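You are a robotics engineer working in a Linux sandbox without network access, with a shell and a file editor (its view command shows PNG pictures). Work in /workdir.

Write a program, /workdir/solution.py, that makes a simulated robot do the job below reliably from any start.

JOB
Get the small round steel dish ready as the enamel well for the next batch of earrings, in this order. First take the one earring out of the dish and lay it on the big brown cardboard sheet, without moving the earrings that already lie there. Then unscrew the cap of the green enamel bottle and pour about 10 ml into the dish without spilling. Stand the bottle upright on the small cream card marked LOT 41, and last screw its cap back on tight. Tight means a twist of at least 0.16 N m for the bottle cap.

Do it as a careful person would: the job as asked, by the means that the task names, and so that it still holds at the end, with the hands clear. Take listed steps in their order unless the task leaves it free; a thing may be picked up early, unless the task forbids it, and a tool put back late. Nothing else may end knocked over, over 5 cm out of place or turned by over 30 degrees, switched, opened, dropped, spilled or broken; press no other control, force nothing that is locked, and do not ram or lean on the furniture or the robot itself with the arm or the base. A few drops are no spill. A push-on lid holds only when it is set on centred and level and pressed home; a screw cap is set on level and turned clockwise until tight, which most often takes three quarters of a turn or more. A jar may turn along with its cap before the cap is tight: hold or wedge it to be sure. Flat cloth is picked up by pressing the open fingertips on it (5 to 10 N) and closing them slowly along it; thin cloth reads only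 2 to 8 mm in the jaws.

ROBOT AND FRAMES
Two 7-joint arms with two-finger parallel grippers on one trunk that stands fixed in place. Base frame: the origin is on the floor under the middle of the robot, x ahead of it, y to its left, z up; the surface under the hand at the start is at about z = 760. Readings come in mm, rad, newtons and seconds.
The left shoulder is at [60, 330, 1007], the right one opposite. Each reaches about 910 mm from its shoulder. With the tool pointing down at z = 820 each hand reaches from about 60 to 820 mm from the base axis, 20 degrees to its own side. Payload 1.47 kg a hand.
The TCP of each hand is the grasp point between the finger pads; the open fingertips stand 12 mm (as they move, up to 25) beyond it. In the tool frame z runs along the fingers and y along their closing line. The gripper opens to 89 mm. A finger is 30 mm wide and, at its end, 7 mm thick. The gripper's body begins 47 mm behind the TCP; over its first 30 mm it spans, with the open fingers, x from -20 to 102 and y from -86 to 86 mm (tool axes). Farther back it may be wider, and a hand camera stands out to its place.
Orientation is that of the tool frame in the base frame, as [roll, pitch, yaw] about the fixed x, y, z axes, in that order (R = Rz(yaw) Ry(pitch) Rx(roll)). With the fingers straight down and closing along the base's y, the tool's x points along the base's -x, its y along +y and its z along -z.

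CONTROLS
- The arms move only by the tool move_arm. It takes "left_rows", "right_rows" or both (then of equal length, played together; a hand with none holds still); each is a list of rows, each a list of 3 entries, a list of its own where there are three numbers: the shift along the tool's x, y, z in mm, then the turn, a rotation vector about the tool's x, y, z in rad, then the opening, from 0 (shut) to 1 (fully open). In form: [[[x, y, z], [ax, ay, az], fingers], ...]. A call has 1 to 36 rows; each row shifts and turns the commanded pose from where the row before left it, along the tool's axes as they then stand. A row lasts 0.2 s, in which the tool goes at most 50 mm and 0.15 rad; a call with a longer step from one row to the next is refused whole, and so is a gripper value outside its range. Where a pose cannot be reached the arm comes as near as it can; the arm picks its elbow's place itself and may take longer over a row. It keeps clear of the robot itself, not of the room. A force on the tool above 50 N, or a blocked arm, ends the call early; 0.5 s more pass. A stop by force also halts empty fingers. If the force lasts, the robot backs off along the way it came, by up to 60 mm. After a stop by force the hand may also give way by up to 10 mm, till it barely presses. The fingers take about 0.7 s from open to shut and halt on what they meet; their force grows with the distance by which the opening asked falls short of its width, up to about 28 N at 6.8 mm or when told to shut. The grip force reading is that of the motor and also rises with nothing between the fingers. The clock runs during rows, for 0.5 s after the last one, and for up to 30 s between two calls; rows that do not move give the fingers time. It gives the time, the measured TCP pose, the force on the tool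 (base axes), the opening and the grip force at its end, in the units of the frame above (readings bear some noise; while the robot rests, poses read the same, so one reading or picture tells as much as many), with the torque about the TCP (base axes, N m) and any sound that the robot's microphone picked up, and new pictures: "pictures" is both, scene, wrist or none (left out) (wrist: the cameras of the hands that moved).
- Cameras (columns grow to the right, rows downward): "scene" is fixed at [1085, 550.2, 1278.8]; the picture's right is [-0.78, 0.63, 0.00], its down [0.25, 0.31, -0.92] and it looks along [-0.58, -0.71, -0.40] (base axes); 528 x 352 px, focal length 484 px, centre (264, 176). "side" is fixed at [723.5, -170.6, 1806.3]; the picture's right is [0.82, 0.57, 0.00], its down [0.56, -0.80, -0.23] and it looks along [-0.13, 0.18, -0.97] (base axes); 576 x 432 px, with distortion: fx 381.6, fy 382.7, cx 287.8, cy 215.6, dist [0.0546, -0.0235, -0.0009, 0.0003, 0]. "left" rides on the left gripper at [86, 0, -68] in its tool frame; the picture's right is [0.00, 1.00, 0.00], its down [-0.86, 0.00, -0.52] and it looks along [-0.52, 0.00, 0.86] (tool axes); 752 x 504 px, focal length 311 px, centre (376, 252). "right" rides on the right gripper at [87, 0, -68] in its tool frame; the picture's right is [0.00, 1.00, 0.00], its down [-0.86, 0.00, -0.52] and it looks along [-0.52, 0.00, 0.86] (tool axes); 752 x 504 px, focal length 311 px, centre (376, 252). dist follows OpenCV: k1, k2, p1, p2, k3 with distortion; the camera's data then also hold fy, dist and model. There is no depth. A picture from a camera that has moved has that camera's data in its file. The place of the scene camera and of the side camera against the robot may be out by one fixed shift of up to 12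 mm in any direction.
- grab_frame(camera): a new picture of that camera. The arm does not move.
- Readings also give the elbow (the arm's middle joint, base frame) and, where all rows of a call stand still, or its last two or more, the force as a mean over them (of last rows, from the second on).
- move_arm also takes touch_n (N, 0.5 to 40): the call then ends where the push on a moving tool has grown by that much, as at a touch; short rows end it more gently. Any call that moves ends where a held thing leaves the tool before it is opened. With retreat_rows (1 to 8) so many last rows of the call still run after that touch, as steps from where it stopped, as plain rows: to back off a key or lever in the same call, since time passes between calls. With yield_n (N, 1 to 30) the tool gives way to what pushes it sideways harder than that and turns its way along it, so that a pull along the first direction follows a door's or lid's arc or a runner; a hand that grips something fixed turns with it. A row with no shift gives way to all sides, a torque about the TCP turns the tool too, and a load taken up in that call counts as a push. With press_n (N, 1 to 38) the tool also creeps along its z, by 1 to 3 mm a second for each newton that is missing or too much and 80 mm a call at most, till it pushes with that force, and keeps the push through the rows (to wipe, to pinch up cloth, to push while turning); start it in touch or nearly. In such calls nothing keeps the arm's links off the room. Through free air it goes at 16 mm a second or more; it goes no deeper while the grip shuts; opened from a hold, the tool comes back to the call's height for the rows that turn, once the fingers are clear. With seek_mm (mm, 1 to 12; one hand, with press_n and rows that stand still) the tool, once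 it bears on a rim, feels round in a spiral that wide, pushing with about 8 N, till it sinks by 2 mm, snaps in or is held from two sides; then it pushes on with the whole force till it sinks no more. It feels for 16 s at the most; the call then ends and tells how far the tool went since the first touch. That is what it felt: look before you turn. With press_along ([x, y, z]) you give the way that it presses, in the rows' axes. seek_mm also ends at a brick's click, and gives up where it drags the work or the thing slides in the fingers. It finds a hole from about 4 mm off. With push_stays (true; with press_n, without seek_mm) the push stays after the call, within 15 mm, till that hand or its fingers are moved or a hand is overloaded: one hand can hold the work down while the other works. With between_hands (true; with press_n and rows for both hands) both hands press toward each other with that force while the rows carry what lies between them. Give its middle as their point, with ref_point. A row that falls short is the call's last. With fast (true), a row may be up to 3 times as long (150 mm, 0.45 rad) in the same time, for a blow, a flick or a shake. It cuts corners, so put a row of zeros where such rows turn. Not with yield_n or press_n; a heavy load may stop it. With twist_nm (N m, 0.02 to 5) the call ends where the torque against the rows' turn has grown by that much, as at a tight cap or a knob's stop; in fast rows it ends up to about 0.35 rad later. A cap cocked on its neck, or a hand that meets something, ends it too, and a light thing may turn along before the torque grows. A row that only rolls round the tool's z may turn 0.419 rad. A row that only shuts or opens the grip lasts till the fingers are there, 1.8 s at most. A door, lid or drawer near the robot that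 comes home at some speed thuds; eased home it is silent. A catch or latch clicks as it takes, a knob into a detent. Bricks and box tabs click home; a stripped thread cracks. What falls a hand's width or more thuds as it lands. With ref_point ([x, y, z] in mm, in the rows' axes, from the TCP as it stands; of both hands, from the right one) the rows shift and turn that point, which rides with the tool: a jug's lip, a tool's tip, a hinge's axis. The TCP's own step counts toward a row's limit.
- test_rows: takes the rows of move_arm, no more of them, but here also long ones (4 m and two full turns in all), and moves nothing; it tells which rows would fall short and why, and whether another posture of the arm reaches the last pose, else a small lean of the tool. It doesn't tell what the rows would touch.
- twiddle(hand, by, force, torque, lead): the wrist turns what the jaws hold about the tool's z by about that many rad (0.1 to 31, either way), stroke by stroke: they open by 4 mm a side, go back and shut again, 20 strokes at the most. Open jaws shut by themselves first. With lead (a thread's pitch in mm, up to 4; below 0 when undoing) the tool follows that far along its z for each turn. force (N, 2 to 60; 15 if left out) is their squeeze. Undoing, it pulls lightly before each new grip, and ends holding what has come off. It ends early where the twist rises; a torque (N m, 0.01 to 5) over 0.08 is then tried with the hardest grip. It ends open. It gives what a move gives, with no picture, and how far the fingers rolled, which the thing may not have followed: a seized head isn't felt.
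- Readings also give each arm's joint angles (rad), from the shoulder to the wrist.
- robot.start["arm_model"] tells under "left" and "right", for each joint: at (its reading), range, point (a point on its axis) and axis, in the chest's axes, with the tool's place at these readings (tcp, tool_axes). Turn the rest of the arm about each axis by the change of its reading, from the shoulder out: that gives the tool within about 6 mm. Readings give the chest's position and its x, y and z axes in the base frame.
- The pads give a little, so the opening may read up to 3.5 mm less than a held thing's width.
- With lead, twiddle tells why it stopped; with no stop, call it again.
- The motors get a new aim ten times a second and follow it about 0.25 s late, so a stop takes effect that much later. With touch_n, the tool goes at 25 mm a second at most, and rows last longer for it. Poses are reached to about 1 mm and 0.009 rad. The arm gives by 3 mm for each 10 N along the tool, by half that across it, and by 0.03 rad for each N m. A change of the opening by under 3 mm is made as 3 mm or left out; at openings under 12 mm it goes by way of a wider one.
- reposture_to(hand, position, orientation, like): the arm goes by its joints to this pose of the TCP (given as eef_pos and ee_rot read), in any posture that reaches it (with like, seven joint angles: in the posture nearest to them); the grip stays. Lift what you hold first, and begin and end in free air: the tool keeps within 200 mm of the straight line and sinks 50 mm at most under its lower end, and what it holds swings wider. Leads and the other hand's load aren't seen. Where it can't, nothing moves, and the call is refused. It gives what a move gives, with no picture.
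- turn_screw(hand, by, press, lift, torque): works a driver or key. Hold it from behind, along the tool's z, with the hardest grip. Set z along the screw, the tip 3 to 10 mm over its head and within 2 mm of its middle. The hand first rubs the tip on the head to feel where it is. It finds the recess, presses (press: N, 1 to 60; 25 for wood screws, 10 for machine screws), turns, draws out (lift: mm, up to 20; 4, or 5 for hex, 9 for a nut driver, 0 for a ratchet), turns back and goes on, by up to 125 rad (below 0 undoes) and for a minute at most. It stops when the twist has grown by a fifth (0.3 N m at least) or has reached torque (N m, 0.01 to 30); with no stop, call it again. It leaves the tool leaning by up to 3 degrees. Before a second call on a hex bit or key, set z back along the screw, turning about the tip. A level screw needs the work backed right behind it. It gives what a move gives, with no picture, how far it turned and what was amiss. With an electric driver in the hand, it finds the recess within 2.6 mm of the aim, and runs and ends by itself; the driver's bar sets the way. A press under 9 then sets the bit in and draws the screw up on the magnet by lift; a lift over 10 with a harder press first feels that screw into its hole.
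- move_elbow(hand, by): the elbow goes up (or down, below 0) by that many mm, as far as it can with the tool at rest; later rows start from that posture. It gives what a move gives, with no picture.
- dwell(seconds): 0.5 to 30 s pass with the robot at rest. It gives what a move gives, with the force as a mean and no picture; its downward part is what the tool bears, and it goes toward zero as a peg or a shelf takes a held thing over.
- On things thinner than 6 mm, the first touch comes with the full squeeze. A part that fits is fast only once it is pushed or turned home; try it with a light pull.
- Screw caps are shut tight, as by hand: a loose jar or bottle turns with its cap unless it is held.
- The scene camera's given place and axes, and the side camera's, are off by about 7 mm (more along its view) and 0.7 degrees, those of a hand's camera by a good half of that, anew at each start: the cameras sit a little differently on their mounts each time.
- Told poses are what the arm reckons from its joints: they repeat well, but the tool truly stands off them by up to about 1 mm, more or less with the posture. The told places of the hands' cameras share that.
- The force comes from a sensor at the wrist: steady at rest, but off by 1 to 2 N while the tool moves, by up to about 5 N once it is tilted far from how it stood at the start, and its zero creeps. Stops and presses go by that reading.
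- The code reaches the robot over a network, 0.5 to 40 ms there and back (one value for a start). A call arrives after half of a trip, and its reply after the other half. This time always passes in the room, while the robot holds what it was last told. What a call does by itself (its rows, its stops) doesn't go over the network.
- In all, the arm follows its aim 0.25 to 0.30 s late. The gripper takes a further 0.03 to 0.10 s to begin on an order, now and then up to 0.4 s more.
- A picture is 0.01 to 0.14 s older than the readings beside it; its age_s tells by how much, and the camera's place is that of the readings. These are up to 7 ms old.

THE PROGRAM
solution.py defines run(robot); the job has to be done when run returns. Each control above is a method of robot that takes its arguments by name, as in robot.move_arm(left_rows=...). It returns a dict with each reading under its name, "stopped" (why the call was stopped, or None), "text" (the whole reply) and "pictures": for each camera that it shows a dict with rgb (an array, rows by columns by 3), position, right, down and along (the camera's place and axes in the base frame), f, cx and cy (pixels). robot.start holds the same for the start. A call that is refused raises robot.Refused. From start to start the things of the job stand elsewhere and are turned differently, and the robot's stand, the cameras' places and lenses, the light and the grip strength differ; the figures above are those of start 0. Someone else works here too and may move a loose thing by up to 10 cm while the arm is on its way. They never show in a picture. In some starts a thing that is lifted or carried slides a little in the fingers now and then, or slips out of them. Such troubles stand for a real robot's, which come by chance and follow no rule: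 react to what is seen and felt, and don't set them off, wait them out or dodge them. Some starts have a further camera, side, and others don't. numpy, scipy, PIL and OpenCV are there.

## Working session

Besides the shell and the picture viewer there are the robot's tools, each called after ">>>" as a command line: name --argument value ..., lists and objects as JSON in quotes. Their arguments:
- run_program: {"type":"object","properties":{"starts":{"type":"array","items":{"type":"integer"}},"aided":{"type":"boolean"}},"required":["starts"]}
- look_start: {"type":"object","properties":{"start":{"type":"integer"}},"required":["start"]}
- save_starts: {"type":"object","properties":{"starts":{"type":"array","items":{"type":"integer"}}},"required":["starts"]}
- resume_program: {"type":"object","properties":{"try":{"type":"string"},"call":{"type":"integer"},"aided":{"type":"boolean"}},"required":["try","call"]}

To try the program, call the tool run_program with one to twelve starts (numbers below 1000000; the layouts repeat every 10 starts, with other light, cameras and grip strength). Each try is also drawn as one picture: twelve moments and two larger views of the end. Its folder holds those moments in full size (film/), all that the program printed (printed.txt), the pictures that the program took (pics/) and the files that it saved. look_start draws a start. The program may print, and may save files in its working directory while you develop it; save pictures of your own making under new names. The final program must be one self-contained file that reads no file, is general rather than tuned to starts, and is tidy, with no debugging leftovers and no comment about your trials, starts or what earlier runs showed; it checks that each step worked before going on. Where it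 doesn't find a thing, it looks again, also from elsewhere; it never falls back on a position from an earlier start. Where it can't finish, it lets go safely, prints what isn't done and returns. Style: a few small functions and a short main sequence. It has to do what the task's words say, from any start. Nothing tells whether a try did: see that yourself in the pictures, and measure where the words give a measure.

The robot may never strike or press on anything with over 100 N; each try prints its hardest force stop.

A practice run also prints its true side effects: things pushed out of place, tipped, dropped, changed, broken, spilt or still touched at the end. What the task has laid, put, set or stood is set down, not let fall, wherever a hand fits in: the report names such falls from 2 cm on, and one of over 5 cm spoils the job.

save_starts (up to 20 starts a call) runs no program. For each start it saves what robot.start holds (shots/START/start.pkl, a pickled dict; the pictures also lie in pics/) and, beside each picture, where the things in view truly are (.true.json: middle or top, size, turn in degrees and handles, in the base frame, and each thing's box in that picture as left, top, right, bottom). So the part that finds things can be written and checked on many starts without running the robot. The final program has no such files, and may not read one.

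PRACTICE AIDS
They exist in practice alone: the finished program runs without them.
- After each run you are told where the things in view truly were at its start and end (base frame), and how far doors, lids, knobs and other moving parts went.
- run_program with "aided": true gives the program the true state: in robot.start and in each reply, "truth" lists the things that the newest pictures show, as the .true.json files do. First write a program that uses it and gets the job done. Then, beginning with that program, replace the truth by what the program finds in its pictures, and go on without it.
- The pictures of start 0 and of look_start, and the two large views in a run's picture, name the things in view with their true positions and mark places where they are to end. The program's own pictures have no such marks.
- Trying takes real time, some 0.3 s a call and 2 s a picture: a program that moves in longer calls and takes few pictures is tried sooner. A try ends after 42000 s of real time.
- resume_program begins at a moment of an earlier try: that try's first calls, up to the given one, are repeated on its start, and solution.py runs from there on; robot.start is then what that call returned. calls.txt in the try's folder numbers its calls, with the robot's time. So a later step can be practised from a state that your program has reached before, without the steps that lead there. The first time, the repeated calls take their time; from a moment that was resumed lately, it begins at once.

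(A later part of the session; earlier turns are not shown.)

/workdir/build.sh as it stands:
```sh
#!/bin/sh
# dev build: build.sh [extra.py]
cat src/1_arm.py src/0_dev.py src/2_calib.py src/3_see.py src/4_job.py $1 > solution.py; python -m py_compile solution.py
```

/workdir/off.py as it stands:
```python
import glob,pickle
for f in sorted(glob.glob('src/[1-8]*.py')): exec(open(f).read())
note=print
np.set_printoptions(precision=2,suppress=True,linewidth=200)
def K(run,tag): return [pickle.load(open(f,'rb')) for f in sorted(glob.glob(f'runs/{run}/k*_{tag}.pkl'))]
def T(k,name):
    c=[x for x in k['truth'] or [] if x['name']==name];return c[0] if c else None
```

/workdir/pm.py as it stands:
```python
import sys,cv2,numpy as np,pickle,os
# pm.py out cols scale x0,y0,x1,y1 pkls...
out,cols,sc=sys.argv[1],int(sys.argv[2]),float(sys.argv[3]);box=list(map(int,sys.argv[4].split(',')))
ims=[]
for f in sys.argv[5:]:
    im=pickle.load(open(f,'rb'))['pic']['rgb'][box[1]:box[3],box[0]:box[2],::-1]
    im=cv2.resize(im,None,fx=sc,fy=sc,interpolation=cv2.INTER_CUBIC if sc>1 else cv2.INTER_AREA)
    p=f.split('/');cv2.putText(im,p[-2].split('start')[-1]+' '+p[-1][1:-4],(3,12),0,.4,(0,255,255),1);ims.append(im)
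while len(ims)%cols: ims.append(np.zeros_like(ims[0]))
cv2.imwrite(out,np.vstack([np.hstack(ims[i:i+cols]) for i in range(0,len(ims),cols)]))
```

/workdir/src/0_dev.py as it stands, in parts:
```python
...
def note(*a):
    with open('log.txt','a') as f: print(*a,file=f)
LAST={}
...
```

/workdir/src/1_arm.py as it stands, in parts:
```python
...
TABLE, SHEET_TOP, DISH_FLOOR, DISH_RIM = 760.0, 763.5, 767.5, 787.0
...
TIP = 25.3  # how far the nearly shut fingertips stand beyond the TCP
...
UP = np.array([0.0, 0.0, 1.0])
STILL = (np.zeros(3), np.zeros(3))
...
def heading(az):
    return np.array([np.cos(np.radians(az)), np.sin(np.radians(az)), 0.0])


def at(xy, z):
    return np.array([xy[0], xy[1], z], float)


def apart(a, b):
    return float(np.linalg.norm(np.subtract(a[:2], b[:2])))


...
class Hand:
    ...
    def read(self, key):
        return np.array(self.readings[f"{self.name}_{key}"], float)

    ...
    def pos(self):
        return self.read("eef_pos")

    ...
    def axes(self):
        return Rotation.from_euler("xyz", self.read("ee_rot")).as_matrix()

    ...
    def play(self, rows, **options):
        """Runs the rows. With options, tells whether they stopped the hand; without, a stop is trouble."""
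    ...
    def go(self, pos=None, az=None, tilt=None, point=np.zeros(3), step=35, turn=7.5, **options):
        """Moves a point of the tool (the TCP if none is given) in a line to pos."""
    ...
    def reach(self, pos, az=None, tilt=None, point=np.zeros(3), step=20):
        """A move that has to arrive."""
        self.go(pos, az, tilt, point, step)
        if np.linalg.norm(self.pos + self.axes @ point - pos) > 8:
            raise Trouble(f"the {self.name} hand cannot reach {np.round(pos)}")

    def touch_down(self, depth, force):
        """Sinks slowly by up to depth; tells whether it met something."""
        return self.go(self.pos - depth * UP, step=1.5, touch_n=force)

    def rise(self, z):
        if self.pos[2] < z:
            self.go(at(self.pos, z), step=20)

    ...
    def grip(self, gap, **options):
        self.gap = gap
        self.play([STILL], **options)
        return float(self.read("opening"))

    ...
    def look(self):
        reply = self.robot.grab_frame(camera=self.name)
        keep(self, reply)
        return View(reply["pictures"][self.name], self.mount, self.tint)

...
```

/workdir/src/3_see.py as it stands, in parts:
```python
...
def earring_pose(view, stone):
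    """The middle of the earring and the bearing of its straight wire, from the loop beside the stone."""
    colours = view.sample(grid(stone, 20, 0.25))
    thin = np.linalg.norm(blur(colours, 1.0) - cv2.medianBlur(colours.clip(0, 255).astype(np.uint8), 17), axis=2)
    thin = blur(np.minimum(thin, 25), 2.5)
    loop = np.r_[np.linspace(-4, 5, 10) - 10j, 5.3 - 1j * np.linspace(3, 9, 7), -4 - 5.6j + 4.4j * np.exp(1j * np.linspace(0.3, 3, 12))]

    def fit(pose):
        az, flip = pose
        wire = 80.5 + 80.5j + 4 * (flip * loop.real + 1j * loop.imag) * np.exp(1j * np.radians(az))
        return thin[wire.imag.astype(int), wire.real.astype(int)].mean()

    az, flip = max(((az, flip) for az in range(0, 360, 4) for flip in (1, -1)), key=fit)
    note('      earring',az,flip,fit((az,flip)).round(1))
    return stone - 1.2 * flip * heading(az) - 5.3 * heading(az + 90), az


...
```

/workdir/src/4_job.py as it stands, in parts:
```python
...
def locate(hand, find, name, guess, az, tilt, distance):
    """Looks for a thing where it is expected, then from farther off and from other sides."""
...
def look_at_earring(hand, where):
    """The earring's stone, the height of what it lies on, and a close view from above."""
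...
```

```bash
cd /workdir
ls runs/015_start43/k* | head -20; python pm.py v/a.png 4 2 290,180,470,400 runs/015_start43/k01[1-4]* runs/015_start29/k01[3-5]* runs/015_start21/k012*; python - <<'E'
exec(open('off.py').read())
for r in ('014_start21','014_start20','014_start28','014_start32','014_start36'):
  for f in sorted(glob.glob(f'runs/{r}/k*.pkl'))[9:13]:
    k=pickle.load(open(f,'rb'));t=T(k,'green earring')
    if t: print(f[5:30],t,'tip',(k['pos']+25.3*k['axes'][:,2]).round(1),k['opening'])
E
```

```text
runs/015_start43/k001_look_around-survey.pkl
runs/015_start43/k002_look_around-survey.pkl
runs/015_start43/k003_look_around-survey.pkl
runs/015_start43/k004_look_around-survey.pkl
runs/015_start43/k005_look_around-survey.pkl
runs/015_start43/k006_look_around-survey.pkl
runs/015_start43/k007_move_earring-locate.pkl
runs/015_start43/k008_carry_earring-locate.pkl
runs/015_start43/k009_look_at_earring-locate.pkl
runs/015_start43/k010_carry_earring-look_at_earring.pkl
runs/015_start43/k011_carry_earring-pinch_earring.pkl
runs/015_start43/k012_carry_earring-lay_earring.pkl
runs/015_start43/k013_look_at_earring-locate.pkl
runs/015_start43/k014_look_at_earring-locate.pkl
runs/015_start43/k015_look_at_earring-locate.pkl
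runs/015_start43/k016_look_at_earring-locate.pkl
runs/015_start43/k017_look_at_earring-locate.pkl
runs/015_start43/k018_look_at_earring-locate.pkl
runs/015_start43/k019_carry_earring-locate.pkl
runs/015_start43/k020_look_at_earring-locate.pkl
014_start21/k010_carry_ea {'name': 'green earring', 'centre': [640.0, -60.0, 769.0], 'size': [15.0, 17.0, 6.0], 'yaw': 90.0, 'tilt': 14, 'foot_top_z': [764.0, 774.0]} tip [592.6 -76.8 802. ] 24.0
014_start21/k011_carry_ea {'name': 'green earring', 'centre': [640.0, -60.0, 769.0], 'size': [15.0, 17.0, 6.0], 'yaw': 90.0, 'tilt': 14, 'foot_top_z': [764.0, 774.0]} tip [640.1 -59.8 806. ] 24.0
014_start21/k012_carry_ea {'name': 'green earring', 'centre': [751.0, -108.0, 799.0], 'size': [15.0, 17.0, 6.0], 'yaw': 141.0, 'tilt': 55, 'foot_top_z': [788.0, 810.0]} tip [ 753.5 -103.9  799.6] 5.7
014_start21/k013_carry_ea {'name': 'green earring', 'centre': [694.0, -128.0, 876.0], 'size': [15.0, 17.0, 6.0], 'yaw': 141.0, 'tilt': 55, 'foot_top_z': [865.0, 887.0]} tip [ 696.1 -124.   876. ] 5.7
014_start20/k010_carry_ea {'name': 'green earring', 'centre': [590.0, -60.0, 769.0], 'size': [15.0, 17.0, 6.0], 'yaw': 90.0, 'tilt': 14, 'foot_top_z': [764.0, 774.0]} tip [541.4 -77.4 802.6] 23.9
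014_start20/k011_carry_ea {'name': 'green earring', 'centre': [590.0, -60.0, 769.0], 'size': [15.0, 17.0, 6.0], 'yaw': 90.0, 'tilt': 14, 'foot_top_z': [764.0, 774.0]} tip [588.4 -57.5 806.6] 23.9
014_start20/k012_carry_ea {'name': 'green earring', 'centre': [703.0, -116.0, 799.0], 'size': [15.0, 17.0, 6.0], 'yaw': 126.0, 'tilt': 45, 'foot_top_z': [790.0, 808.0]} tip [ 703.5 -112.6  799.1] 5.5
014_start20/k013_look_at_ {'name': 'green earring', 'centre': [703.0, -115.0, 765.0], 'size': [15.0, 17.0, 6.0], 'yaw': 116.0, 'tilt': 14, 'foot_top_z': [761.0, 770.0]} tip [ 652.  -127.6  796.9] 23.9
014_start28/k010_carry_ea {'name': 'green earring', 'centre': [590.0, -60.0, 769.0], 'size': [15.0, 17.0, 6.0], 'yaw': 90.0, 'tilt': 14, 'foot_top_z': [764.0, 774.0]} tip [542.9 -78.6 801.4] 23.9
014_start28/k011_carry_ea {'name': 'green earring', 'centre': [590.0, -60.0, 769.0], 'size': [15.0, 17.0, 6.0], 'yaw': 90.0, 'tilt': 14, 'foot_top_z': [764.0, 774.0]} tip [589.6 -59.  807.1] 23.9
014_start28/k012_carry_ea {'name': 'green earring', 'centre': [706.0, -107.0, 800.0], 'size': [15.0, 17.0, 6.0], 'yaw': 132.0, 'tilt': 51, 'foot_top_z': [790.0, 810.0]} tip [ 705.9 -104.2  799.1] 5.6
014_start28/k013_look_at_ {'name': 'green earring', 'centre': [706.0, -105.0, 765.0], 'size': [15.0, 17.0, 6.0], 'yaw': 116.0, 'tilt': 14, 'foot_top_z': [761.0, 770.0]} tip [ 655.6 -121.9  796.7] 23.9
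014_start32/k010_carry_ea {'name': 'green earring', 'centre': [590.0, -60.0, 769.0], 'size': [15.0, 17.0, 6.0], 'yaw': 90.0, 'tilt': 14, 'foot_top_z': [764.0, 774.0]} tip [543.4 -79.  802.5] 24.0
014_start32/k011_carry_ea {'name': 'green earring', 'centre': [590.0, -60.0, 769.0], 'size': [15.0, 17.0, 6.0], 'yaw': 90.0, 'tilt': 14, 'foot_top_z': [764.0, 774.0]} tip [589.2 -60.7 807. ] 24.0
014_start32/k012_carry_ea {'name': 'green earring', 'centre': [705.0, -109.0, 803.0], 'size': [15.0, 17.0, 6.0], 'yaw': 128.0, 'tilt': 53, 'foot_top_z': [793.0, 812.0]} tip [ 704.2 -107.4  799.5] 5.6
014_start32/k013_look_at_ {'name': 'green earring', 'centre': [704.0, -106.0, 765.0], 'size': [15.0, 17.0, 6.0], 'yaw': 117.0, 'tilt': 14, 'foot_top_z': [761.0, 770.0]} tip [ 652.2 -122.6  796.7] 24.0
014_start36/k010_carry_ea {'name': 'green earring', 'centre': [590.0, -60.0, 769.0], 'size': [15.0, 17.0, 6.0], 'yaw': 90.0, 'tilt': 14, 'foot_top_z': [764.0, 774.0]} tip [543.2 -79.3 802.4] 23.4
014_start36/k011_carry_ea {'name': 'green earring', 'centre': [590.0, -60.0, 769.0], 'size': [15.0, 17.0, 6.0], 'yaw': 90.0, 'tilt': 14, 'foot_top_z': [764.0, 774.0]} tip [589.5 -59.9 806.7] 23.4
014_start36/k012_carry_ea {'name': 'green earring', 'centre': [702.0, -107.0, 805.0], 'size': [15.0, 17.0, 6.0], 'yaw': 171.0, 'tilt': 81, 'foot_top_z': [795.0, 815.0]} tip [ 705.8 -105.1  799.8] 5.9
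014_start36/k013_look_at_ {'name': 'green earring', 'centre': [702.0, -106.0, 765.0], 'size': [15.0, 17.0, 6.0], 'yaw': 117.0, 'tilt': 14, 'foot_top_z': [761.0, 770.0]} tip [ 655.2 -125.7  796. ] 24.1
```

View /workdir/v/a.png

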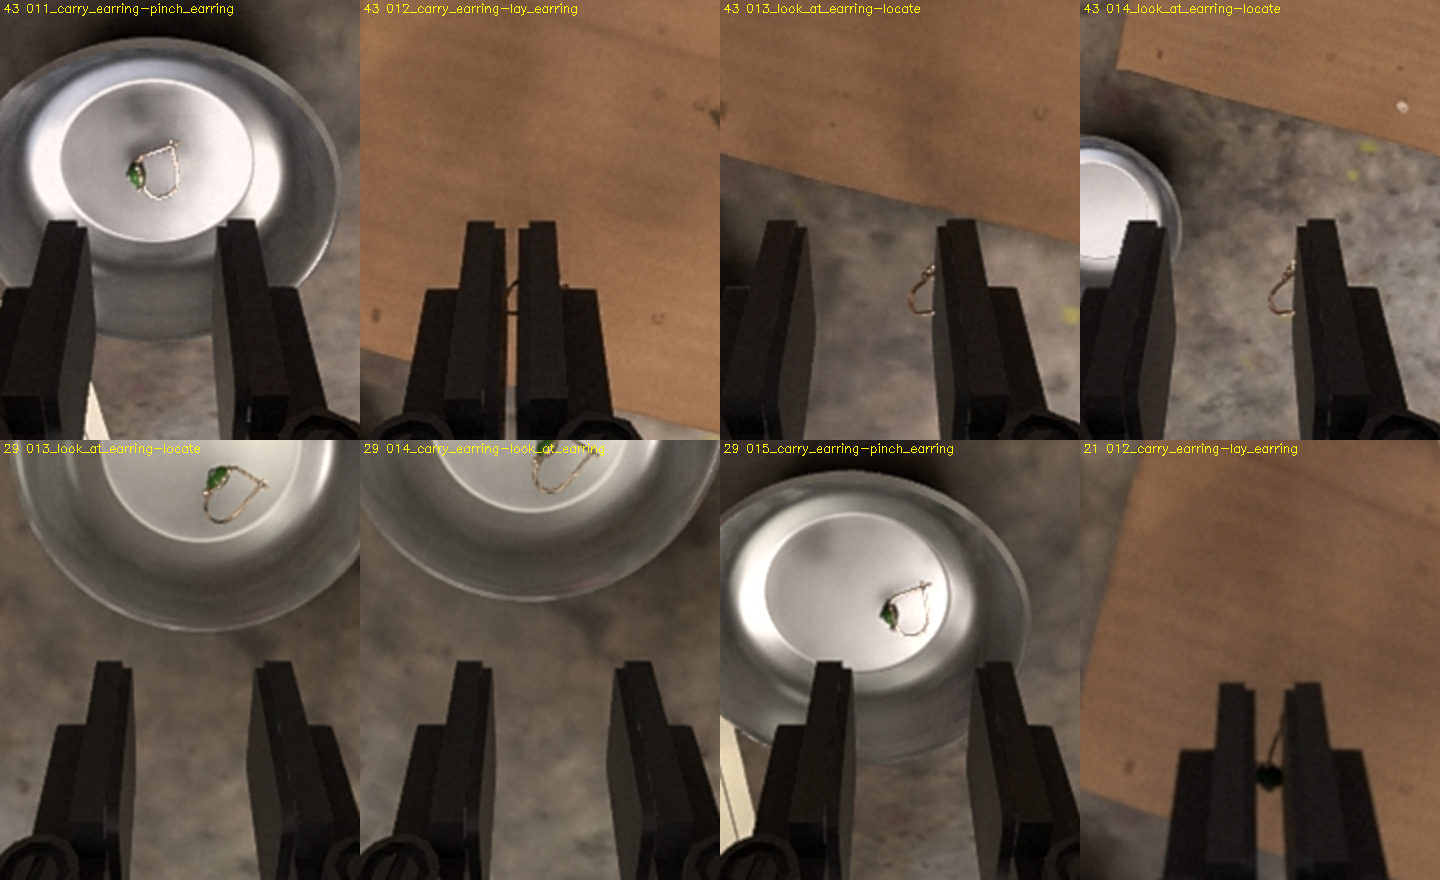

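```bash
cd /workdir; python - <<'E'
p='src/3_see.py';s=open(p).read()
s=s.replace("    note('      earring',az,flip,fit((az,flip)).round(1))\n","    note('      earring',az,flip,fit((az,flip)).round(1));LAST['flip']=flip\n")
open(p,'w').write(s)
E
cat > e12.py <<'E'
def tr(name):
    c=[x for x in LAST['truth'] or [] if x['name']==name];return c[0] if c else None
def out(*a):
    with open('res.txt','a') as f: print(*a,file=f)
VARS=[('A',90,4,0,22),('B',90,12,0,22),('C',25,4,0,24),('D',45,4,0,24),('E',10,4,0,24),('G',90,4,11,22),('H',25,10,0,24)]
def trials(left,right,where):
    h=right;h.gap=24
    where["dish"] = locate(right, find_dish, "dish", where["dish"], 45, 15, 220)
    where["earring"] = at(where["dish"], DISH_FLOOR + 2.5)
    k0=int(abs(h.mount[0])*1000)
    for n in range(14):
        name,alpha,press,shut,gap=VARS[(n+k0)%len(VARS)]
        h.gap=gap
        stone,floor,view=look_at_earring(h,where);e0=tr('green earring');d=np.array(tr('steel dish')['centre'])
        middle,az=earring_pose(view,stone);flip=LAST['flip']
        off=apart(e0['centre'],d)
        haz=(az+flip*(alpha-90)+60)%180-60
        if off>3: middle=middle+(d-middle)*[1,1,0]*min(1,3/off)
        h.rise(835);h.reach(at(middle,820),haz,0)
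        h.go(at(middle, floor + TIP + 8), step=5, touch_n=2.5);h.touch_down(16,1.5)
        h.play([STILL]*3,press_n=press);z0=h.pos[2]
        h.gap=shut;stop=h.play([STILL],press_n=press);why=(h.readings['stopped'] or '')[-200:][22:75];z1=h.pos[2];o1=h.read('opening')
        h.go(at(h.pos,815),step=10,twist_nm=5);h.go(at(d,815),20,0,twist_nm=5)
        h.look();e=tr('green earring');d=np.array(tr('steel dish')['centre'])
        rel=None if e is None else ((np.array(e['centre'])-h.pos)@h.axes).round(1).tolist()
        out(name,f"tilt0 {e0['tilt']} off {off:.0f} z0 {z0:.1f} jack {z1-z0:.1f} open {o1} {h.read('opening')} rel {rel} tilt {e and e['tilt']}",'HELD' if e and e['centre'][2]>780 else 'MISS',why)
        if e is None or e['centre'][2]>780:
            h.go(at(d-[0,0,0],floor+TIP+12),step=5,touch_n=2.5);h.touch_down(20,1);h.go(h.pos+2*UP);h.grip(22,twist_nm=5)
        else: h.grip(22)
        where['earring']=at(d,770)
STEPS=(STEPS[0],('t',trials))
E
./build.sh e12.py
```

```text
(no output)
```

>>> run_program --starts '[20,21,22,24,26,23]' --aided true

```text
start 20: the program ran to its end; ended at 255 s after 234 calls; force stops 0; side effects: earring dish was pushed out of place; picture: runs/016_start20/film.png
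truly, at the start (base frame, mm): green earring middle [590.0, -60.0, 769.0], turned 90.0 degrees; cardboard sheet middle [758.0, -183.0, 762.0], turned 90.0 degrees; green enamel bottle middle [639.0, 145.0, 806.0], turned -72.0 degrees; steel dish middle [590.0, -60.0, 774.0], turned 90.0 degrees; lot card middle [480.0, 20.0, 760.0], turned 90.0 degrees; bottle cap middle [515.0, 330.0, 852.0], turned 90.0 degrees; bottle cap middle [570.0, 275.0, 852.0], turned 90.0 degrees; bottle cap middle [639.0, 145.0, 848.0], turned -72.0 degrees; black enamel bottle middle [515.0, 330.0, 808.0], turned 90.0 degrees; yellow enamel bottle middle [570.0, 275.0, 808.0], turned 90.0 degrees; bottle cap middle [575.0, 385.0, 852.0], turned 90.0 degrees; bottle cap middle [510.0, 450.0, 864.0], turned -90.0 degrees; spray button middle [685.0, 87.0, 861.0], slid to -0.0 (shut 0.0, open 5.0); white enamel bottle middle [575.0, 385.0, 808.0], turned 90.0 degrees
truly, at the end (base frame, mm): green earring middle [623.0, -39.0, 770.0], turned -14.0 degrees; cardboard sheet middle [758.0, -183.0, 762.0], turned 90.0 degrees; green enamel bottle middle [639.0, 145.0, 806.0], turned -72.0 degrees; steel dish middle [647.0, -39.0, 775.0], turned 110.0 degrees; lot card middle [480.0, 20.0, 760.0], turned 90.0 degrees; red earring middle [713.0, -24.0, 772.0], turned -55.0 degrees; red earring middle [712.0, -33.0, 768.0], turned -22.0 degrees; red earring middle [713.0, -34.0, 762.0], turned -101.0 degrees; red earring middle [715.0, -25.0, 769.0], turned -87.0 degrees; red earring middle [712.0, -23.0, 762.0], turned 94.0 degrees; red earring middle [716.0, -26.0, 764.0], turned -7.0 degrees; red earring middle [726.0, -38.0, 771.0], turned 82.0 degrees; red earring middle [717.0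, -12.0, 765.0], turned 136.0 degrees; red earring middle [722.0, -35.0, 766.0], turned -49.0 degrees; red earring middle [726.0, -17.0, 770.0], turned -125.0 degrees; red earring middle [726.0, -34.0, 769.0], turned 25.0 degrees
truly, parts that move: spray button slides from 0 (shut) to 5 (open) mm: -0 at the start, -0 to -0 on the way, -0 at the end
Done.

start 21: the program ran to its end; ended at 268 s after 240 calls; force stops 0; side effects: earring dish was pushed out of place; picture: runs/016_start21/film.png
truly, at the start (base frame, mm): green earring middle [640.0, -60.0, 769.0], turned 90.0 degrees; cardboard sheet middle [808.0, -183.0, 762.0], turned 90.0 degrees; green enamel bottle middle [718.0, 210.0, 806.0], turned 7.0 degrees; steel dish middle [640.0, -60.0, 774.0], turned 90.0 degrees; lot card middle [532.0, 69.0, 760.0], turned -114.0 degrees; bottle cap middle [565.0, 330.0, 852.0], turned 90.0 degrees; bottle cap middle [620.0, 275.0, 852.0], turned 90.0 degrees; black enamel bottle middle [565.0, 330.0, 808.0], turned 90.0 degrees; bottle cap middle [560.0, 450.0, 864.0], turned -90.0 degrees; yellow enamel bottle middle [620.0, 275.0, 808.0], turned 90.0 degrees; bottle cap middle [625.0, 385.0, 852.0], turned 90.0 degrees; hardener bottle middle [560.0, 450.0, 814.0], turned -90.0 degrees; white enamel bottle middle [625.0, 385.0, 808.0], turned 90.0 degrees; bottle cap middle [718.0, 210.0, 848.0], turned 7.0 degrees; spray button middle [735.0, 87.0, 861.0], slid to -0.0 (shut 0.0, open 5.0); wooden stirrer middle [565.0, 547.0, 828.0], turned 90.0 degrees
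truly, at the end (base frame, mm): green earring middle [669.0, -128.0, 769.0], turned 80.0 degrees; cardboard sheet middle [808.0, -183.0, 762.0], turned 90.0 degrees; green enamel bottle middle [718.0, 210.0, 806.0], turned 7.0 degrees; steel dish middle [671.0, -122.0, 774.0], turned 37.0 degrees; lot card middle [532.0, 69.0, 760.0], turned -114.0 degrees; red earring middle [763.0, -34.0, 762.0], turned -101.0 degrees; red earring middle [762.0, -33.0, 768.0], turned -22.0 degrees; red earring middle [763.0, -24.0, 772.0], turned -55.0 degrees; red earring middle [776.0, -38.0, 771.0], turned 82.0 degrees; red earring middle [762.0, -23.0, 762.0], turned 94.0 degrees; red earring middle [776.0, -34.0, 769.0], turned 25.0 degrees; red earring middle [776.0, -17.0, 770.0], turned -125.0 degrees; red earring middle [767.0, -12.0, 765.0], turned 136.0 degrees; red earring middle [782.0, -24.0, 765.0], turned -86.0 degrees; red earring middle [790.0, -32.0, 766.0], turned -63.0 degrees; red earring middle [788.0, -28.0, 767.0], turned -10.0 degrees
truly, parts that move: spray button slides from 0 (shut) to 5 (open) mm: -0 at the start, -0 to -0 on the way, -0 at the end
Done.

start 22: the program ran to its end; ended at 305 s after 264 calls; force stops 1, the hardest at 50 N; side effects: earring dish was pushed out of place; picture: runs/016_start22/film.png
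truly, at the start (base frame, mm): green earring middle [590.0, -60.0, 769.0], turned 90.0 degrees; cardboard sheet middle [758.0, -183.0, 762.0], turned 90.0 degrees; green enamel bottle middle [802.0, 65.0, 806.0], turned -55.0 degrees; steel dish middle [590.0, -60.0, 774.0], turned 90.0 degrees; lot card middle [483.0, -7.0, 760.0], turned 8.0 degrees; bottle cap middle [570.0, 275.0, 852.0], turned 90.0 degrees; bottle cap middle [515.0, 330.0, 852.0], turned 90.0 degrees; spray button middle [685.0, 87.0, 861.0], slid to -0.0 (shut 0.0, open 5.0); yellow enamel bottle middle [570.0, 275.0, 808.0], turned 90.0 degrees; black enamel bottle middle [515.0, 330.0, 808.0], turned 90.0 degrees; bottle cap middle [575.0, 385.0, 852.0], turned 90.0 degrees; thinner spray bottle middle [685.0, 87.0, 805.0], turned 30.0 degrees; bottle cap middle [510.0, 450.0, 864.0], turned -90.0 degrees; bottle cap middle [742.0, 125.0, 837.0], turned 90.0 degrees; white enamel bottle middle [575.0, 385.0, 808.0], turned 90.0 degrees
truly, at the end (base frame, mm): green earring middle [642.0, -25.0, 769.0], turned -168.0 degrees; cardboard sheet middle [758.0, -183.0, 762.0], turned 90.0 degrees; green enamel bottle middle [802.0, 65.0, 806.0], turned -55.0 degrees; steel dish middle [638.0, -30.0, 774.0], turned 88.0 degrees; lot card middle [483.0, -7.0, 760.0], turned 8.0 degrees; red earring middle [713.0, -24.0, 772.0], turned -55.0 degrees; red earring middle [712.0, -33.0, 768.0], turned -22.0 degrees; red earring middle [712.0, -23.0, 762.0], turned 94.0 degrees; red earring middle [715.0, -25.0, 769.0], turned -87.0 degrees; red earring middle [713.0, -34.0, 762.0], turned -101.0 degrees; red earring middle [717.0, -12.0, 765.0], turned 136.0 degrees; red earring middle [716.0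, -26.0, 764.0], turned -7.0 degrees; red earring middle [726.0, -17.0, 770.0], turned -125.0 degrees; red earring middle [726.0, -38.0, 771.0], turned 82.0 degrees; red earring middle [722.0, -35.0, 766.0], turned -49.0 degrees; red earring middle [723.0, -12.0, 762.0], turned -64.0 degrees
truly, parts that move: spray button slides from 0 (shut) to 5 (open) mm: -0 at the start, -0 to -0 on the way, -0 at the end
Done.

start 24: the program ran to its end; ended at 314 s after 261 calls; force stops 0; side effects: none; picture: runs/016_start24/film.png
truly, at the start (base frame, mm): green earring middle [590.0, -110.0, 769.0], turned 90.0 degrees; cardboard sheet middle [758.0, -233.0, 762.0], turned 90.0 degrees; green enamel bottle middle [828.0, 103.0, 806.0], turned -35.0 degrees; steel dish middle [590.0, -110.0, 774.0], turned 90.0 degrees; lot card middle [471.0, 1.0, 760.0], turned 84.0 degrees; bottle cap middle [515.0, 280.0, 852.0], turned 90.0 degrees; bottle cap middle [570.0, 225.0, 852.0], turned 90.0 degrees; black enamel bottle middle [515.0, 280.0, 808.0], turned 90.0 degrees; yellow enamel bottle middle [570.0, 225.0, 808.0], turned 90.0 degrees; bottle cap middle [575.0, 335.0, 852.0], turned 90.0 degrees; bottle cap middle [510.0, 400.0, 864.0], turned -90.0 degrees; spray button middle [685.0, 37.0, 861.0], slid to -0.0 (shut 0.0, open 5.0); white enamel bottle middle [575.0, 335.0, 808.0], turned 90.0 degrees; hardener bottle middle [510.0, 400.0, 814.0], turned -90.0 degrees; cigarette butt middle [575.0, -490.0, 767.0], turned -20.0 degrees; thinner spray bottle middle [685.0, 37.0, 805.0], turned 30.0 degrees
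truly, at the end (base frame, mm): green earring middle [634.0, -91.0, 769.0], turned -66.0 degrees; cardboard sheet middle [759.0, -234.0, 762.0], turned 90.0 degrees; green enamel bottle middle [828.0, 103.0, 806.0], turned -35.0 degrees; steel dish middle [633.0, -97.0, 774.0], turned 88.0 degrees; lot card middle [471.0, 1.0, 760.0], turned 84.0 degrees; red earring middle [713.0, -74.0, 772.0], turned -55.0 degrees; red earring middle [712.0, -83.0, 768.0], turned -22.0 degrees; red earring middle [713.0, -84.0, 762.0], turned -101.0 degrees; red earring middle [715.0, -75.0, 769.0], turned -87.0 degrees; red earring middle [712.0, -73.0, 762.0], turned 94.0 degrees; red earring middle [716.0, -76.0, 764.0], turned -7.0 degrees; red earring middle [717.0, -62.0, 765.0], turned 136.0 degrees; red earring middle [722.0, -85.0, 766.0], turned -49.0 degrees; red earring middle [726.0, -88.0, 771.0], turned 82.0 degrees; red earring middle [726.0, -67.0, 770.0], turned -125.0 degrees; red earring middle [726.0, -84.0, 769.0], turned 25.0 degrees
truly, parts that move: spray button slides from 0 (shut) to 5 (open) mm: -0 at the start, -0 to -0 on the way, -0 at the end
Done.

start 26: the program ran to its end; ended at 325 s after 267 calls; force stops 0; side effects: earring dish was pushed out of place; picture: runs/016_start26/film.png
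truly, at the start (base frame, mm): green earring middle [590.0, -60.0, 769.0], turned 90.0 degrees; cardboard sheet middle [758.0, -183.0, 762.0], turned 90.0 degrees; green enamel bottle middle [818.0, 239.0, 806.0], turned -128.0 degrees; steel dish middle [590.0, -60.0, 774.0], turned 90.0 degrees; lot card middle [488.0, -102.0, 760.0], turned 0.0 degrees; bottle cap middle [570.0, 275.0, 852.0], turned 90.0 degrees; bottle cap middle [515.0, 330.0, 852.0], turned 90.0 degrees; yellow enamel bottle middle [570.0, 275.0, 808.0], turned 90.0 degrees; black enamel bottle middle [515.0, 330.0, 808.0], turned 90.0 degrees; bottle cap middle [575.0, 385.0, 852.0], turned 90.0 degrees; spray button middle [685.0, 87.0, 861.0], slid to -0.0 (shut 0.0, open 5.0); bottle cap middle [510.0, 450.0, 864.0], turned -90.0 degrees; white enamel bottle middle [575.0, 385.0, 808.0], turned 90.0 degrees; thinner spray bottle middle [685.0, 87.0, 805.0], turned 30.0 degrees; hardener bottle middle [510.0, 450.0, 814.0], turned -90.0 degrees; bottle cap middle [742.0, 125.0, 837.0], turned 90.0 degrees
truly, at the end (base frame, mm): green earring middle [636.0, -34.0, 773.0], turned -85.0 degrees; cardboard sheet middle [758.0, -183.0, 762.0], turned 90.0 degrees; green enamel bottle middle [818.0, 239.0, 806.0], turned -128.0 degrees; steel dish middle [640.0, -32.0, 774.0], turned 93.0 degrees; lot card middle [488.0, -102.0, 760.0], turned 0.0 degrees; red earring middle [713.0, -24.0, 772.0], turned -55.0 degrees; red earring middle [712.0, -33.0, 768.0], turned -22.0 degrees; red earring middle [715.0, -25.0, 769.0], turned -87.0 degrees; red earring middle [712.0, -23.0, 762.0], turned 94.0 degrees; red earring middle [713.0, -34.0, 762.0], turned -101.0 degrees; red earring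 middle [717.0, -12.0, 765.0], turned 136.0 degrees; red earring middle [716.0, -26.0, 764.0], turned -7.0 degrees; red earring middle [726.0, -17.0, 770.0], turned -125.0 degrees; red earring middle [726.0, -38.0, 771.0], turned 82.0 degrees; red earring middle [722.0, -35.0, 766.0], turned -49.0 degrees; red earring middle [723.0, -12.0, 762.0], turned -64.0 degrees
truly, parts that move: spray button slides from 0 (shut) to 5 (open) mm: -0 at the start, -0 to -0 on the way, -0 at the end
Done.

start 23: the program ran to its end; ended at 287 s after 258 calls; force stops 1, the hardest at 50 N; side effects: earring dish was pushed out of place; picture: runs/016_start23/film.png
truly, at the start (base frame, mm): green earring middle [640.0, -110.0, 769.0], turned 90.0 degrees; cardboard sheet middle [808.0, -233.0, 762.0], turned 90.0 degrees; green enamel bottle middle [875.0, 190.0, 806.0], turned -125.0 degrees; steel dish middle [640.0, -110.0, 774.0], turned 90.0 degrees; lot card middle [530.0, -30.0, 760.0], turned 90.0 degrees; bottle cap middle [565.0, 280.0, 852.0], turned 90.0 degrees; bottle cap middle [620.0, 225.0, 852.0], turned 90.0 degrees; black enamel bottle middle [565.0, 280.0, 808.0], turned 90.0 degrees; bottle cap middle [560.0, 400.0, 864.0], turned -90.0 degrees; bottle cap middle [625.0, 335.0, 852.0], turned 90.0 degrees; yellow enamel bottle middle [620.0, 225.0, 808.0], turned 90.0 degrees; white enamel bottle middle [625.0, 335.0, 808.0], turned 90.0 degrees; hardener bottle middle [560.0, 400.0, 814.0], turned -90.0 degrees; spray button middle [735.0, 37.0, 861.0], slid to -0.0 (shut 0.0, open 5.0); wooden stirrer middle [565.0, 497.0, 828.0], turned 90.0 degrees; mixing cup middle [735.0, 270.0, 786.0], turned 90.0 degrees
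truly, at the end (base frame, mm): green earring middle [648.0, -41.0, 769.0], turned -167.0 degrees; cardboard sheet middle [808.0, -233.0, 762.0], turned 90.0 degrees; green enamel bottle middle [875.0, 190.0, 806.0], turned -125.0 degrees; steel dish middle [638.0, -46.0, 774.0], turned 117.0 degrees; lot card middle [530.0, -30.0, 760.0], turned 90.0 degrees; thinner spray bottle middle [735.0, 37.0, 805.0], turned 30.0 degrees; red earring middle [767.0, -62.0, 765.0], turned 136.0 degrees; red earring middle [762.0, -73.0, 762.0], turned 94.0 degrees; red earring middle [763.0, -74.0, 772.0], turned -55.0 degrees; red earring middle [762.0, -83.0, 768.0], turned -22.0 degrees; red earring middle [763.0, -84.0, 762.0], turned -101.0 degrees; red earring middle [776.0, -67.0, 770.0], turned -125.0 degrees; red earring middle [773.0, -62.0, 770.0], turned 30.0 degrees; red earring middle [781.0, -67.0, 767.0], turned 179.0 degrees; spray button middle [735.0, 37.0, 861.0], slid to -0.0 (shut 0.0, open 5.0); red earring middle [776.0, -88.0, 771.0], turned 82.0 degrees
truly, parts that move: spray button slides from 0 (shut) to 5 (open) mm: -0 at the start, -0 to -0 on the way, -0 at the end
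Done.
```

```bash
cd /workdir; for s in runs/016_*; do sed "s/^\(.\)/\1 ${s: -2}/" $s/res.txt; done | sort -s -k1,1
```

```text
A 20 tilt0 166 off 13 z0 792.7 jack 3.9 open 0.0 0.0 rel [-16.0, -14.5, 46.6] tilt 168 MISS 
A 20 tilt0 164 off 24 z0 807.6 jack 0.1 open 0.0 0.0 rel [-8.4, 1.4, 45.2] tilt 162 MISS 
A 21 tilt0 14 off 0 z0 792.4 jack -0.4 open 6.5 6.5 rel [2.1, 0.1, 18.9] tilt 92 HELD 
A 21 tilt0 69 off 28 z0 798.9 jack -2.7 open 0.0 0.0 rel [-19.3, -4.6, 42.5] tilt 60 MISS 
A 22 tilt0 14 off 0 z0 792.2 jack 3.5 open 5.6 5.6 rel [-1.9, 3.4, 25.0] tilt 45 HELD 
A 22 tilt0 90 off 4 z0 792.1 jack -0.3 open 6.4 6.4 rel [-1.0, -0.0, 17.5] tilt 82 HELD 
A 23 tilt0 37 off 26 z0 811.5 jack -2.8 open 0.0 0.0 rel [-13.7, 19.1, 41.8] tilt 40 MISS t hand): the held thing left the tool; the commanded 
A 23 tilt0 90 off 3 z0 791.7 jack -0.3 open 6.4 6.4 rel [1.2, 1.5, 17.8] tilt 99 HELD 
A 24 tilt0 127 off 7 z0 792.4 jack -0.4 open 6.0 6.0 rel [-0.0, -1.1, 17.8] tilt 100 HELD 
A 24 tilt0 14 off 9 z0 792.3 jack 3.5 open 5.5 5.5 rel [2.3, -3.9, 25.2] tilt 46 HELD 
A 26 tilt0 90 off 1 z0 792.1 jack -0.3 open 5.9 5.9 rel [-1.3, -0.8, 18.1] tilt 98 HELD 
A 26 tilt0 90 off 4 z0 791.8 jack -0.4 open 6.3 6.3 rel [-0.0, 0.3, 17.3] tilt 80 HELD 
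B 20 tilt0 168 off 21 z0 800.6 jack -2.1 open 0.0 0.0 rel [-15.1, -7.2, 46.6] tilt 165 MISS 
B 20 tilt0 162 off 23 z0 801.8 jack -4.4 open 0.0 0.0 rel [-23.3, -9.5, 45.3] tilt 161 MISS 
B 21 tilt0 14 off 4 z0 792.2 jack 3.8 open 5.7 5.7 rel [1.3, 3.0, 24.6] tilt 51 HELD 
B 21 tilt0 60 off 28 z0 795.7 jack -2.8 open 0.0 0.0 rel [-25.1, -4.1, 42.3] tilt 53 MISS 
B 22 tilt0 14 off 5 z0 791.9 jack 2.8 open 6.4 5.6 rel [-0.7, 3.0, 24.7] tilt 47 HELD 
B 22 tilt0 90 off 1 z0 792.1 jack -0.4 open 6.4 6.4 rel [-3.1, -0.7, 18.0] tilt 98 HELD 
B 23 tilt0 40 off 26 z0 799.7 jack -7.6 open 0.0 0.0 rel [2.1, 7.6, 42.0] tilt 53 MISS 
B 23 tilt0 53 off 4 z0 792.0 jack -0.5 open 6.4 6.4 rel [-2.4, -0.1, 17.1] tilt 80 HELD 
B 24 tilt0 90 off 3 z0 792.2 jack -0.3 open 6.4 6.4 rel [-2.6, -1.0, 18.2] tilt 100 HELD 
B 24 tilt0 14 off 7 z0 792.0 jack 3.0 open 5.5 5.5 rel [2.7, -3.5, 25.2] tilt 38 HELD 
B 26 tilt0 90 off 1 z0 791.9 jack -0.2 open 5.9 5.9 rel [-3.4, 0.3, 18.5] tilt 87 HELD 
B 26 tilt0 90 off 1 z0 791.8 jack -0.3 open 6.3 6.3 rel [-1.4, -0.4, 18.6] tilt 97 HELD 
C 20 tilt0 165 off 24 z0 802.0 jack -3.7 open 0.0 0.0 rel [-15.4, -17.7, 45.7] tilt 164 MISS 
C 20 tilt0 161 off 23 z0 801.4 jack -3.0 open 0.0 0.0 rel [-17.5, -13.4, 45.2] tilt 162 MISS 
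C 21 tilt0 14 off 4 z0 792.1 jack -0.6 open 0.0 0.0 rel [-24.0, 19.7, 45.8] tilt 166 MISS 
C 21 tilt0 53 off 29 z0 812.4 jack -2.7 open 0.0 0.0 rel [-21.3, 0.3, 41.5] tilt 53 MISS 
C 22 tilt0 14 off 5 z0 791.9 jack 3.6 open 7.6 6.8 rel [3.3, 2.0, 22.6] tilt 55 HELD 
C 22 tilt0 90 off 2 z0 791.9 jack 0.3 open 14.8 14.8 rel [3.2, -0.1, 19.4] tilt 90 HELD 
C 23 tilt0 53 off 29 z0 792.1 jack 3.2 open 16.4 9.6 rel [0.2, -1.4, 16.7] tilt 95 HELD 
C 23 tilt0 90 off 1 z0 791.9 jack -0.1 open 6.0 6.0 rel [-1.3, 0.2, 18.4] tilt 91 HELD 
C 24 tilt0 14 off 0 z0 792.0 jack -0.3 open 6.0 6.0 rel [0.5, 0.9, 12.4] tilt 95 HELD 
C 24 tilt0 90 off 4 z0 792.2 jack 0.0 open 14.5 14.5 rel [1.4, -0.3, 19.7] tilt 90 HELD 
C 26 tilt0 90 off 4 z0 791.7 jack 0.0 open 14.8 14.8 rel [0.8, -0.2, 17.9] tilt 90 HELD 
C 26 tilt0 90 off 2 z0 791.9 jack 0.1 open 14.8 14.8 rel [-4.1, 0.8, 18.8] tilt 90 HELD 
D 20 tilt0 14 off 0 z0 792.0 jack -0.4 open 6.0 6.0 rel [-4.8, -0.1, 15.3] tilt 90 HELD 
D 20 tilt0 164 off 23 z0 798.7 jack -0.4 open 0.0 0.0 rel [-20.5, -11.2, 46.4] tilt 165 MISS 
D 21 tilt0 166 off 16 z0 792.5 jack 3.0 open 5.1 5.1 rel [-10.1, 4.4, 24.4] tilt 146 HELD 
D 21 tilt0 53 off 28 z0 812.5 jack -4.5 open 0.0 0.0 rel [-20.9, -3.2, 42.8] tilt 53 MISS t hand): the held thing left the tool; the commanded 
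D 22 tilt0 14 off 8 z0 791.8 jack 0.2 open 14.8 14.8 rel [3.0, -0.3, 21.0] tilt 7 HELD 
D 22 tilt0 90 off 4 z0 791.9 jack -0.3 open 6.4 6.4 rel [3.0, 0.8, 17.5] tilt 81 HELD 
D 23 tilt0 167 off 8 z0 792.9 jack 2.4 open 7.6 6.8 rel [-6.3, 2.2, 22.6] tilt 123 HELD 
D 23 tilt0 90 off 0 z0 791.7 jack -0.1 open 6.4 6.4 rel [-1.0, 1.4, 17.3] tilt 100 HELD 
D 24 tilt0 127 off 7 z0 792.1 jack 0.1 open 14.5 14.5 rel [0.7, 0.1, 19.6] tilt 126 HELD 
D 24 tilt0 90 off 0 z0 792.0 jack -0.1 open 6.4 6.4 rel [1.5, 0.6, 18.3] tilt 81 HELD 
D 26 tilt0 14 off 0 z0 791.9 jack 3.4 open 5.9 5.5 rel [-2.6, 4.3, 24.7] tilt 36 HELD 
D 26 tilt0 90 off 2 z0 791.9 jack 0.0 open 14.8 14.8 rel [-4.4, 0.0, 18.4] tilt 90 HELD 
E 20 tilt0 53 off 12 z0 791.9 jack -0.3 open 6.9 6.9 rel [-6.3, -0.3, 18.7] tilt 79 HELD 
E 20 tilt0 165 off 24 z0 800.4 jack -1.9 open 0.0 0.0 rel [-14.2, -17.6, 47.3] tilt 165 MISS 
E 21 tilt0 166 off 11 z0 792.3 jack 4.4 open 0.0 0.0 rel [0.4, 4.9, 41.5] tilt 127 MISS t hand): the held thing left the tool; the commanded 
E 21 tilt0 53 off 29 z0 806.6 jack 0.1 open 8.1 7.3 rel [2.6, 13.0, 36.0] tilt 60 MISS 
E 22 tilt0 14 off 4 z0 792.2 jack -0.3 open 6.0 6.0 rel [-5.4, 0.2, 13.3] tilt 89 HELD 
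E 22 tilt0 90 off 1 z0 792.1 jack -0.6 open 6.4 6.4 rel [1.4, -1.0, 18.6] tilt 95 HELD 
E 23 tilt0 166 off 13 z0 791.9 jack -0.5 open 6.0 6.0 rel [-3.3, 1.0, 16.3] tilt 94 HELD 
E 23 tilt0 53 off 4 z0 792.0 jack 0.0 open 15.2 14.8 rel [3.4, -0.5, 18.4] tilt 53 HELD 
E 24 tilt0 127 off 1 z0 792.1 jack -0.3 open 6.4 6.4 rel [2.1, -0.4, 18.4] tilt 100 HELD 
E 24 tilt0 127 off 6 z0 792.2 jack 0.0 open 14.7 14.5 rel [-1.3, -0.4, 19.3] tilt 126 HELD 
E 26 tilt0 14 off 3 z0 791.6 jack -0.3 open 6.3 6.3 rel [1.6, 0.0, 15.9] tilt 102 HELD 
E 26 tilt0 90 off 4 z0 791.9 jack -0.3 open 6.3 6.3 rel [-2.1, 1.3, 18.3] tilt 97 HELD 
G 20 tilt0 166 off 12 z0 792.0 jack 1.7 open 8.1 10.8 rel [1.5, -15.1, 45.8] tilt 166 MISS 
G 20 tilt0 165 off 23 z0 809.5 jack -1.5 open 11.3 11.3 rel [-14.0, -5.1, 46.5] tilt 165 MISS 
G 21 tilt0 127 off 11 z0 792.3 jack -0.2 open 6.8 10.8 rel [-21.0, -0.4, 41.8] tilt 53 MISS 
G 21 tilt0 166 off 4 z0 792.3 jack 0.1 open 11.6 11.1 rel [-3.7, -0.9, 45.7] tilt 166 MISS 
G 22 tilt0 90 off 5 z0 792.0 jack 0.0 open 11.2 11.2 rel [-2.7, -4.3, 40.8] tilt 90 MISS 
G 22 tilt0 90 off 2 z0 792.2 jack -0.1 open 10.8 10.8 rel [-2.2, -5.4, 40.7] tilt 90 MISS 
G 23 tilt0 14 off 0 z0 792.0 jack -0.1 open 12.4 12.4 rel [2.1, -0.4, -3.6] tilt 161 HELD 
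G 23 tilt0 53 off 11 z0 792.0 jack 0.0 open 10.8 10.8 rel [10.8, -8.0, 41.6] tilt 53 MISS 
G 24 tilt0 53 off 5 z0 792.2 jack -0.1 open 11.3 11.3 rel [0.1, 3.6, 42.3] tilt 53 MISS 
G 24 tilt0 166 off 8 z0 792.2 jack 1.5 open 11.3 10.8 rel [-9.0, -1.3, 46.7] tilt 166 MISS 
G 26 tilt0 90 off 9 z0 792.0 jack 0.0 open 15.2 15.2 rel [-3.3, -0.6, 18.7] tilt 90 HELD 
G 26 tilt0 90 off 0 z0 791.8 jack -0.1 open 11.5 11.8 rel [2.1, -3.6, 41.2] tilt 90 MISS 
H 20 tilt0 166 off 7 z0 791.7 jack 2.4 open 6.0 0.0 rel [-6.0, -8.7, 46.5] tilt 166 MISS 
H 20 tilt0 165 off 23 z0 804.9 jack -0.5 open 0.0 0.0 rel [-4.4, -8.8, 46.5] tilt 164 MISS 
H 21 tilt0 53 off 16 z0 795.4 jack -0.6 open 1.9 0.0 rel [-31.0, -5.6, 40.2] tilt 69 MISS 
H 21 tilt0 166 off 3 z0 792.3 jack 2.9 open 7.6 6.8 rel [-2.5, 1.8, 23.0] tilt 120 HELD 
H 22 tilt0 90 off 6 z0 792.0 jack 0.1 open 14.8 14.8 rel [-2.8, -0.8, 18.7] tilt 90 HELD 
H 22 tilt0 90 off 8 z0 791.7 jack 0.2 open 14.8 14.8 rel [-4.5, -0.2, 19.2] tilt 90 HELD 
H 23 tilt0 14 off 13 z0 791.6 jack 3.2 open 0.0 0.0 rel [-3.3, 24.6, 42.9] tilt 37 MISS t hand): the force on the tool passed its limit at 50
H 23 tilt0 53 off 5 z0 791.4 jack 0.1 open 6.8 6.8 rel [1.9, 0.8, 17.8] tilt 77 HELD 
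H 24 tilt0 53 off 7 z0 791.7 jack 0.1 open 6.4 6.4 rel [0.3, -0.4, 17.2] tilt 86 HELD 
H 24 tilt0 166 off 14 z0 792.0 jack 2.6 open 2.8 0.0 rel [8.4, -3.5, 46.3] tilt 14 MISS 
H 26 tilt0 90 off 3 z0 791.3 jack 0.3 open 5.9 5.9 rel [1.6, -0.4, 18.2] tilt 90 HELD 
H 26 tilt0 90 off 1 z0 791.6 jack 0.4 open 14.4 14.4 rel [-5.8, -0.3, 18.5] tilt 90 HELD 
```

```bash
cd /workdir
cat > e13.py <<'E'
def tr(name):
    c=[x for x in LAST['truth'] or [] if x['name']==name];return c[0] if c else None
def out(*a):
    with open('res.txt','a') as f: print(*a,file=f)
VARS=[('a',-2.5),('b',-4),('c',-5.5),('d',-7),('e',-8.5)]
def trials(left,right,where):
    h=right;h.gap=24
    where["dish"] = locate(right, find_dish, "dish", where["dish"], 45, 15, 220)
    where["earring"] = at(where["dish"], DISH_FLOOR + 2.5)
    k=int(abs(h.mount[0])*1000)
    for n in range(18):
        h.gap=24
        stone,floor,view=look_at_earring(h,where);e0=tr('green earring');d=np.array(tr('steel dish')['centre'])
        middle,az=earring_pose(view,stone);flip=LAST['flip']
        off=apart(e0['centre'],d);err=(middle-e0['centre'])
        if off>20: out('z','at wall');return
        flat=min(e0['tilt'],180-e0['tilt'])<20
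        if flat:
            name,ve=VARS[k%len(VARS)];k+=1
            haz=az+90;tilt=-3;haz=(haz+100)%360-100
            if haz>130: haz-=180;tilt=3
            target=middle+(5.3+ve+15)*heading(az+90)
        else:
            name='s';haz=(az+60)%180-60;tilt=0;target=np.array(e0['centre'])
        P=TIP*UP
        h.rise(835);h.reach(at(target,795),haz,tilt,P)
        h.go(at(target, floor + 8), point=P, step=5, touch_n=2.5);h.touch_down(16,1.5)
        h.play([STILL]*3,press_n=2);z0=h.pos[2]
        h.gap=0;stop=h.play([STILL],press_n=2);why=(h.readings['stopped'] or '')[-200:][22:75];z1=h.pos[2];o1=h.read('opening')
        h.go(at(h.pos,815),step=10,twist_nm=5)
        h.look();e=tr('green earring');d1=np.array(tr('steel dish')['centre'])
        rel=None if e is None else ((np.array(e['centre'])-h.pos)@h.axes).round(1).tolist()
        out(name,f"t0 {e0['tilt']} off {off:.0f} verr {err@heading(az+90):.1f} z0 {z0:.1f} jack {z1-z0:.1f} open {o1} {h.read('opening')} rel {rel} t {e and e['tilt']} dish {apart(d,d1):.0f}",'HELD' if e and e['centre'][2]>780 else 'MISS',why)
        d=d1
        if e is None or e['centre'][2]>780:
            shift=np.zeros(3) if e is None else (h.pos-e['centre'])*[1,1,0]
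            h.go(at(d+shift,815),twist_nm=5)
            h.go(at(d+shift,floor+TIP+12),step=5,touch_n=2.5);h.touch_down(20,1);h.go(h.pos+2*UP);h.grip(22,twist_nm=5)
            if e is None or min(e['tilt'],180-e['tilt'])>30:
                h.go(h.pos+6*UP);h.go(h.pos+14*h.axes[:,1],step=4,twist_nm=5)
        else: h.grip(22)
        where['earring']=at(d,770)
STEPS=(STEPS[0],('t',trials))
E
./build.sh e13.py
```

```text
(no output)
```

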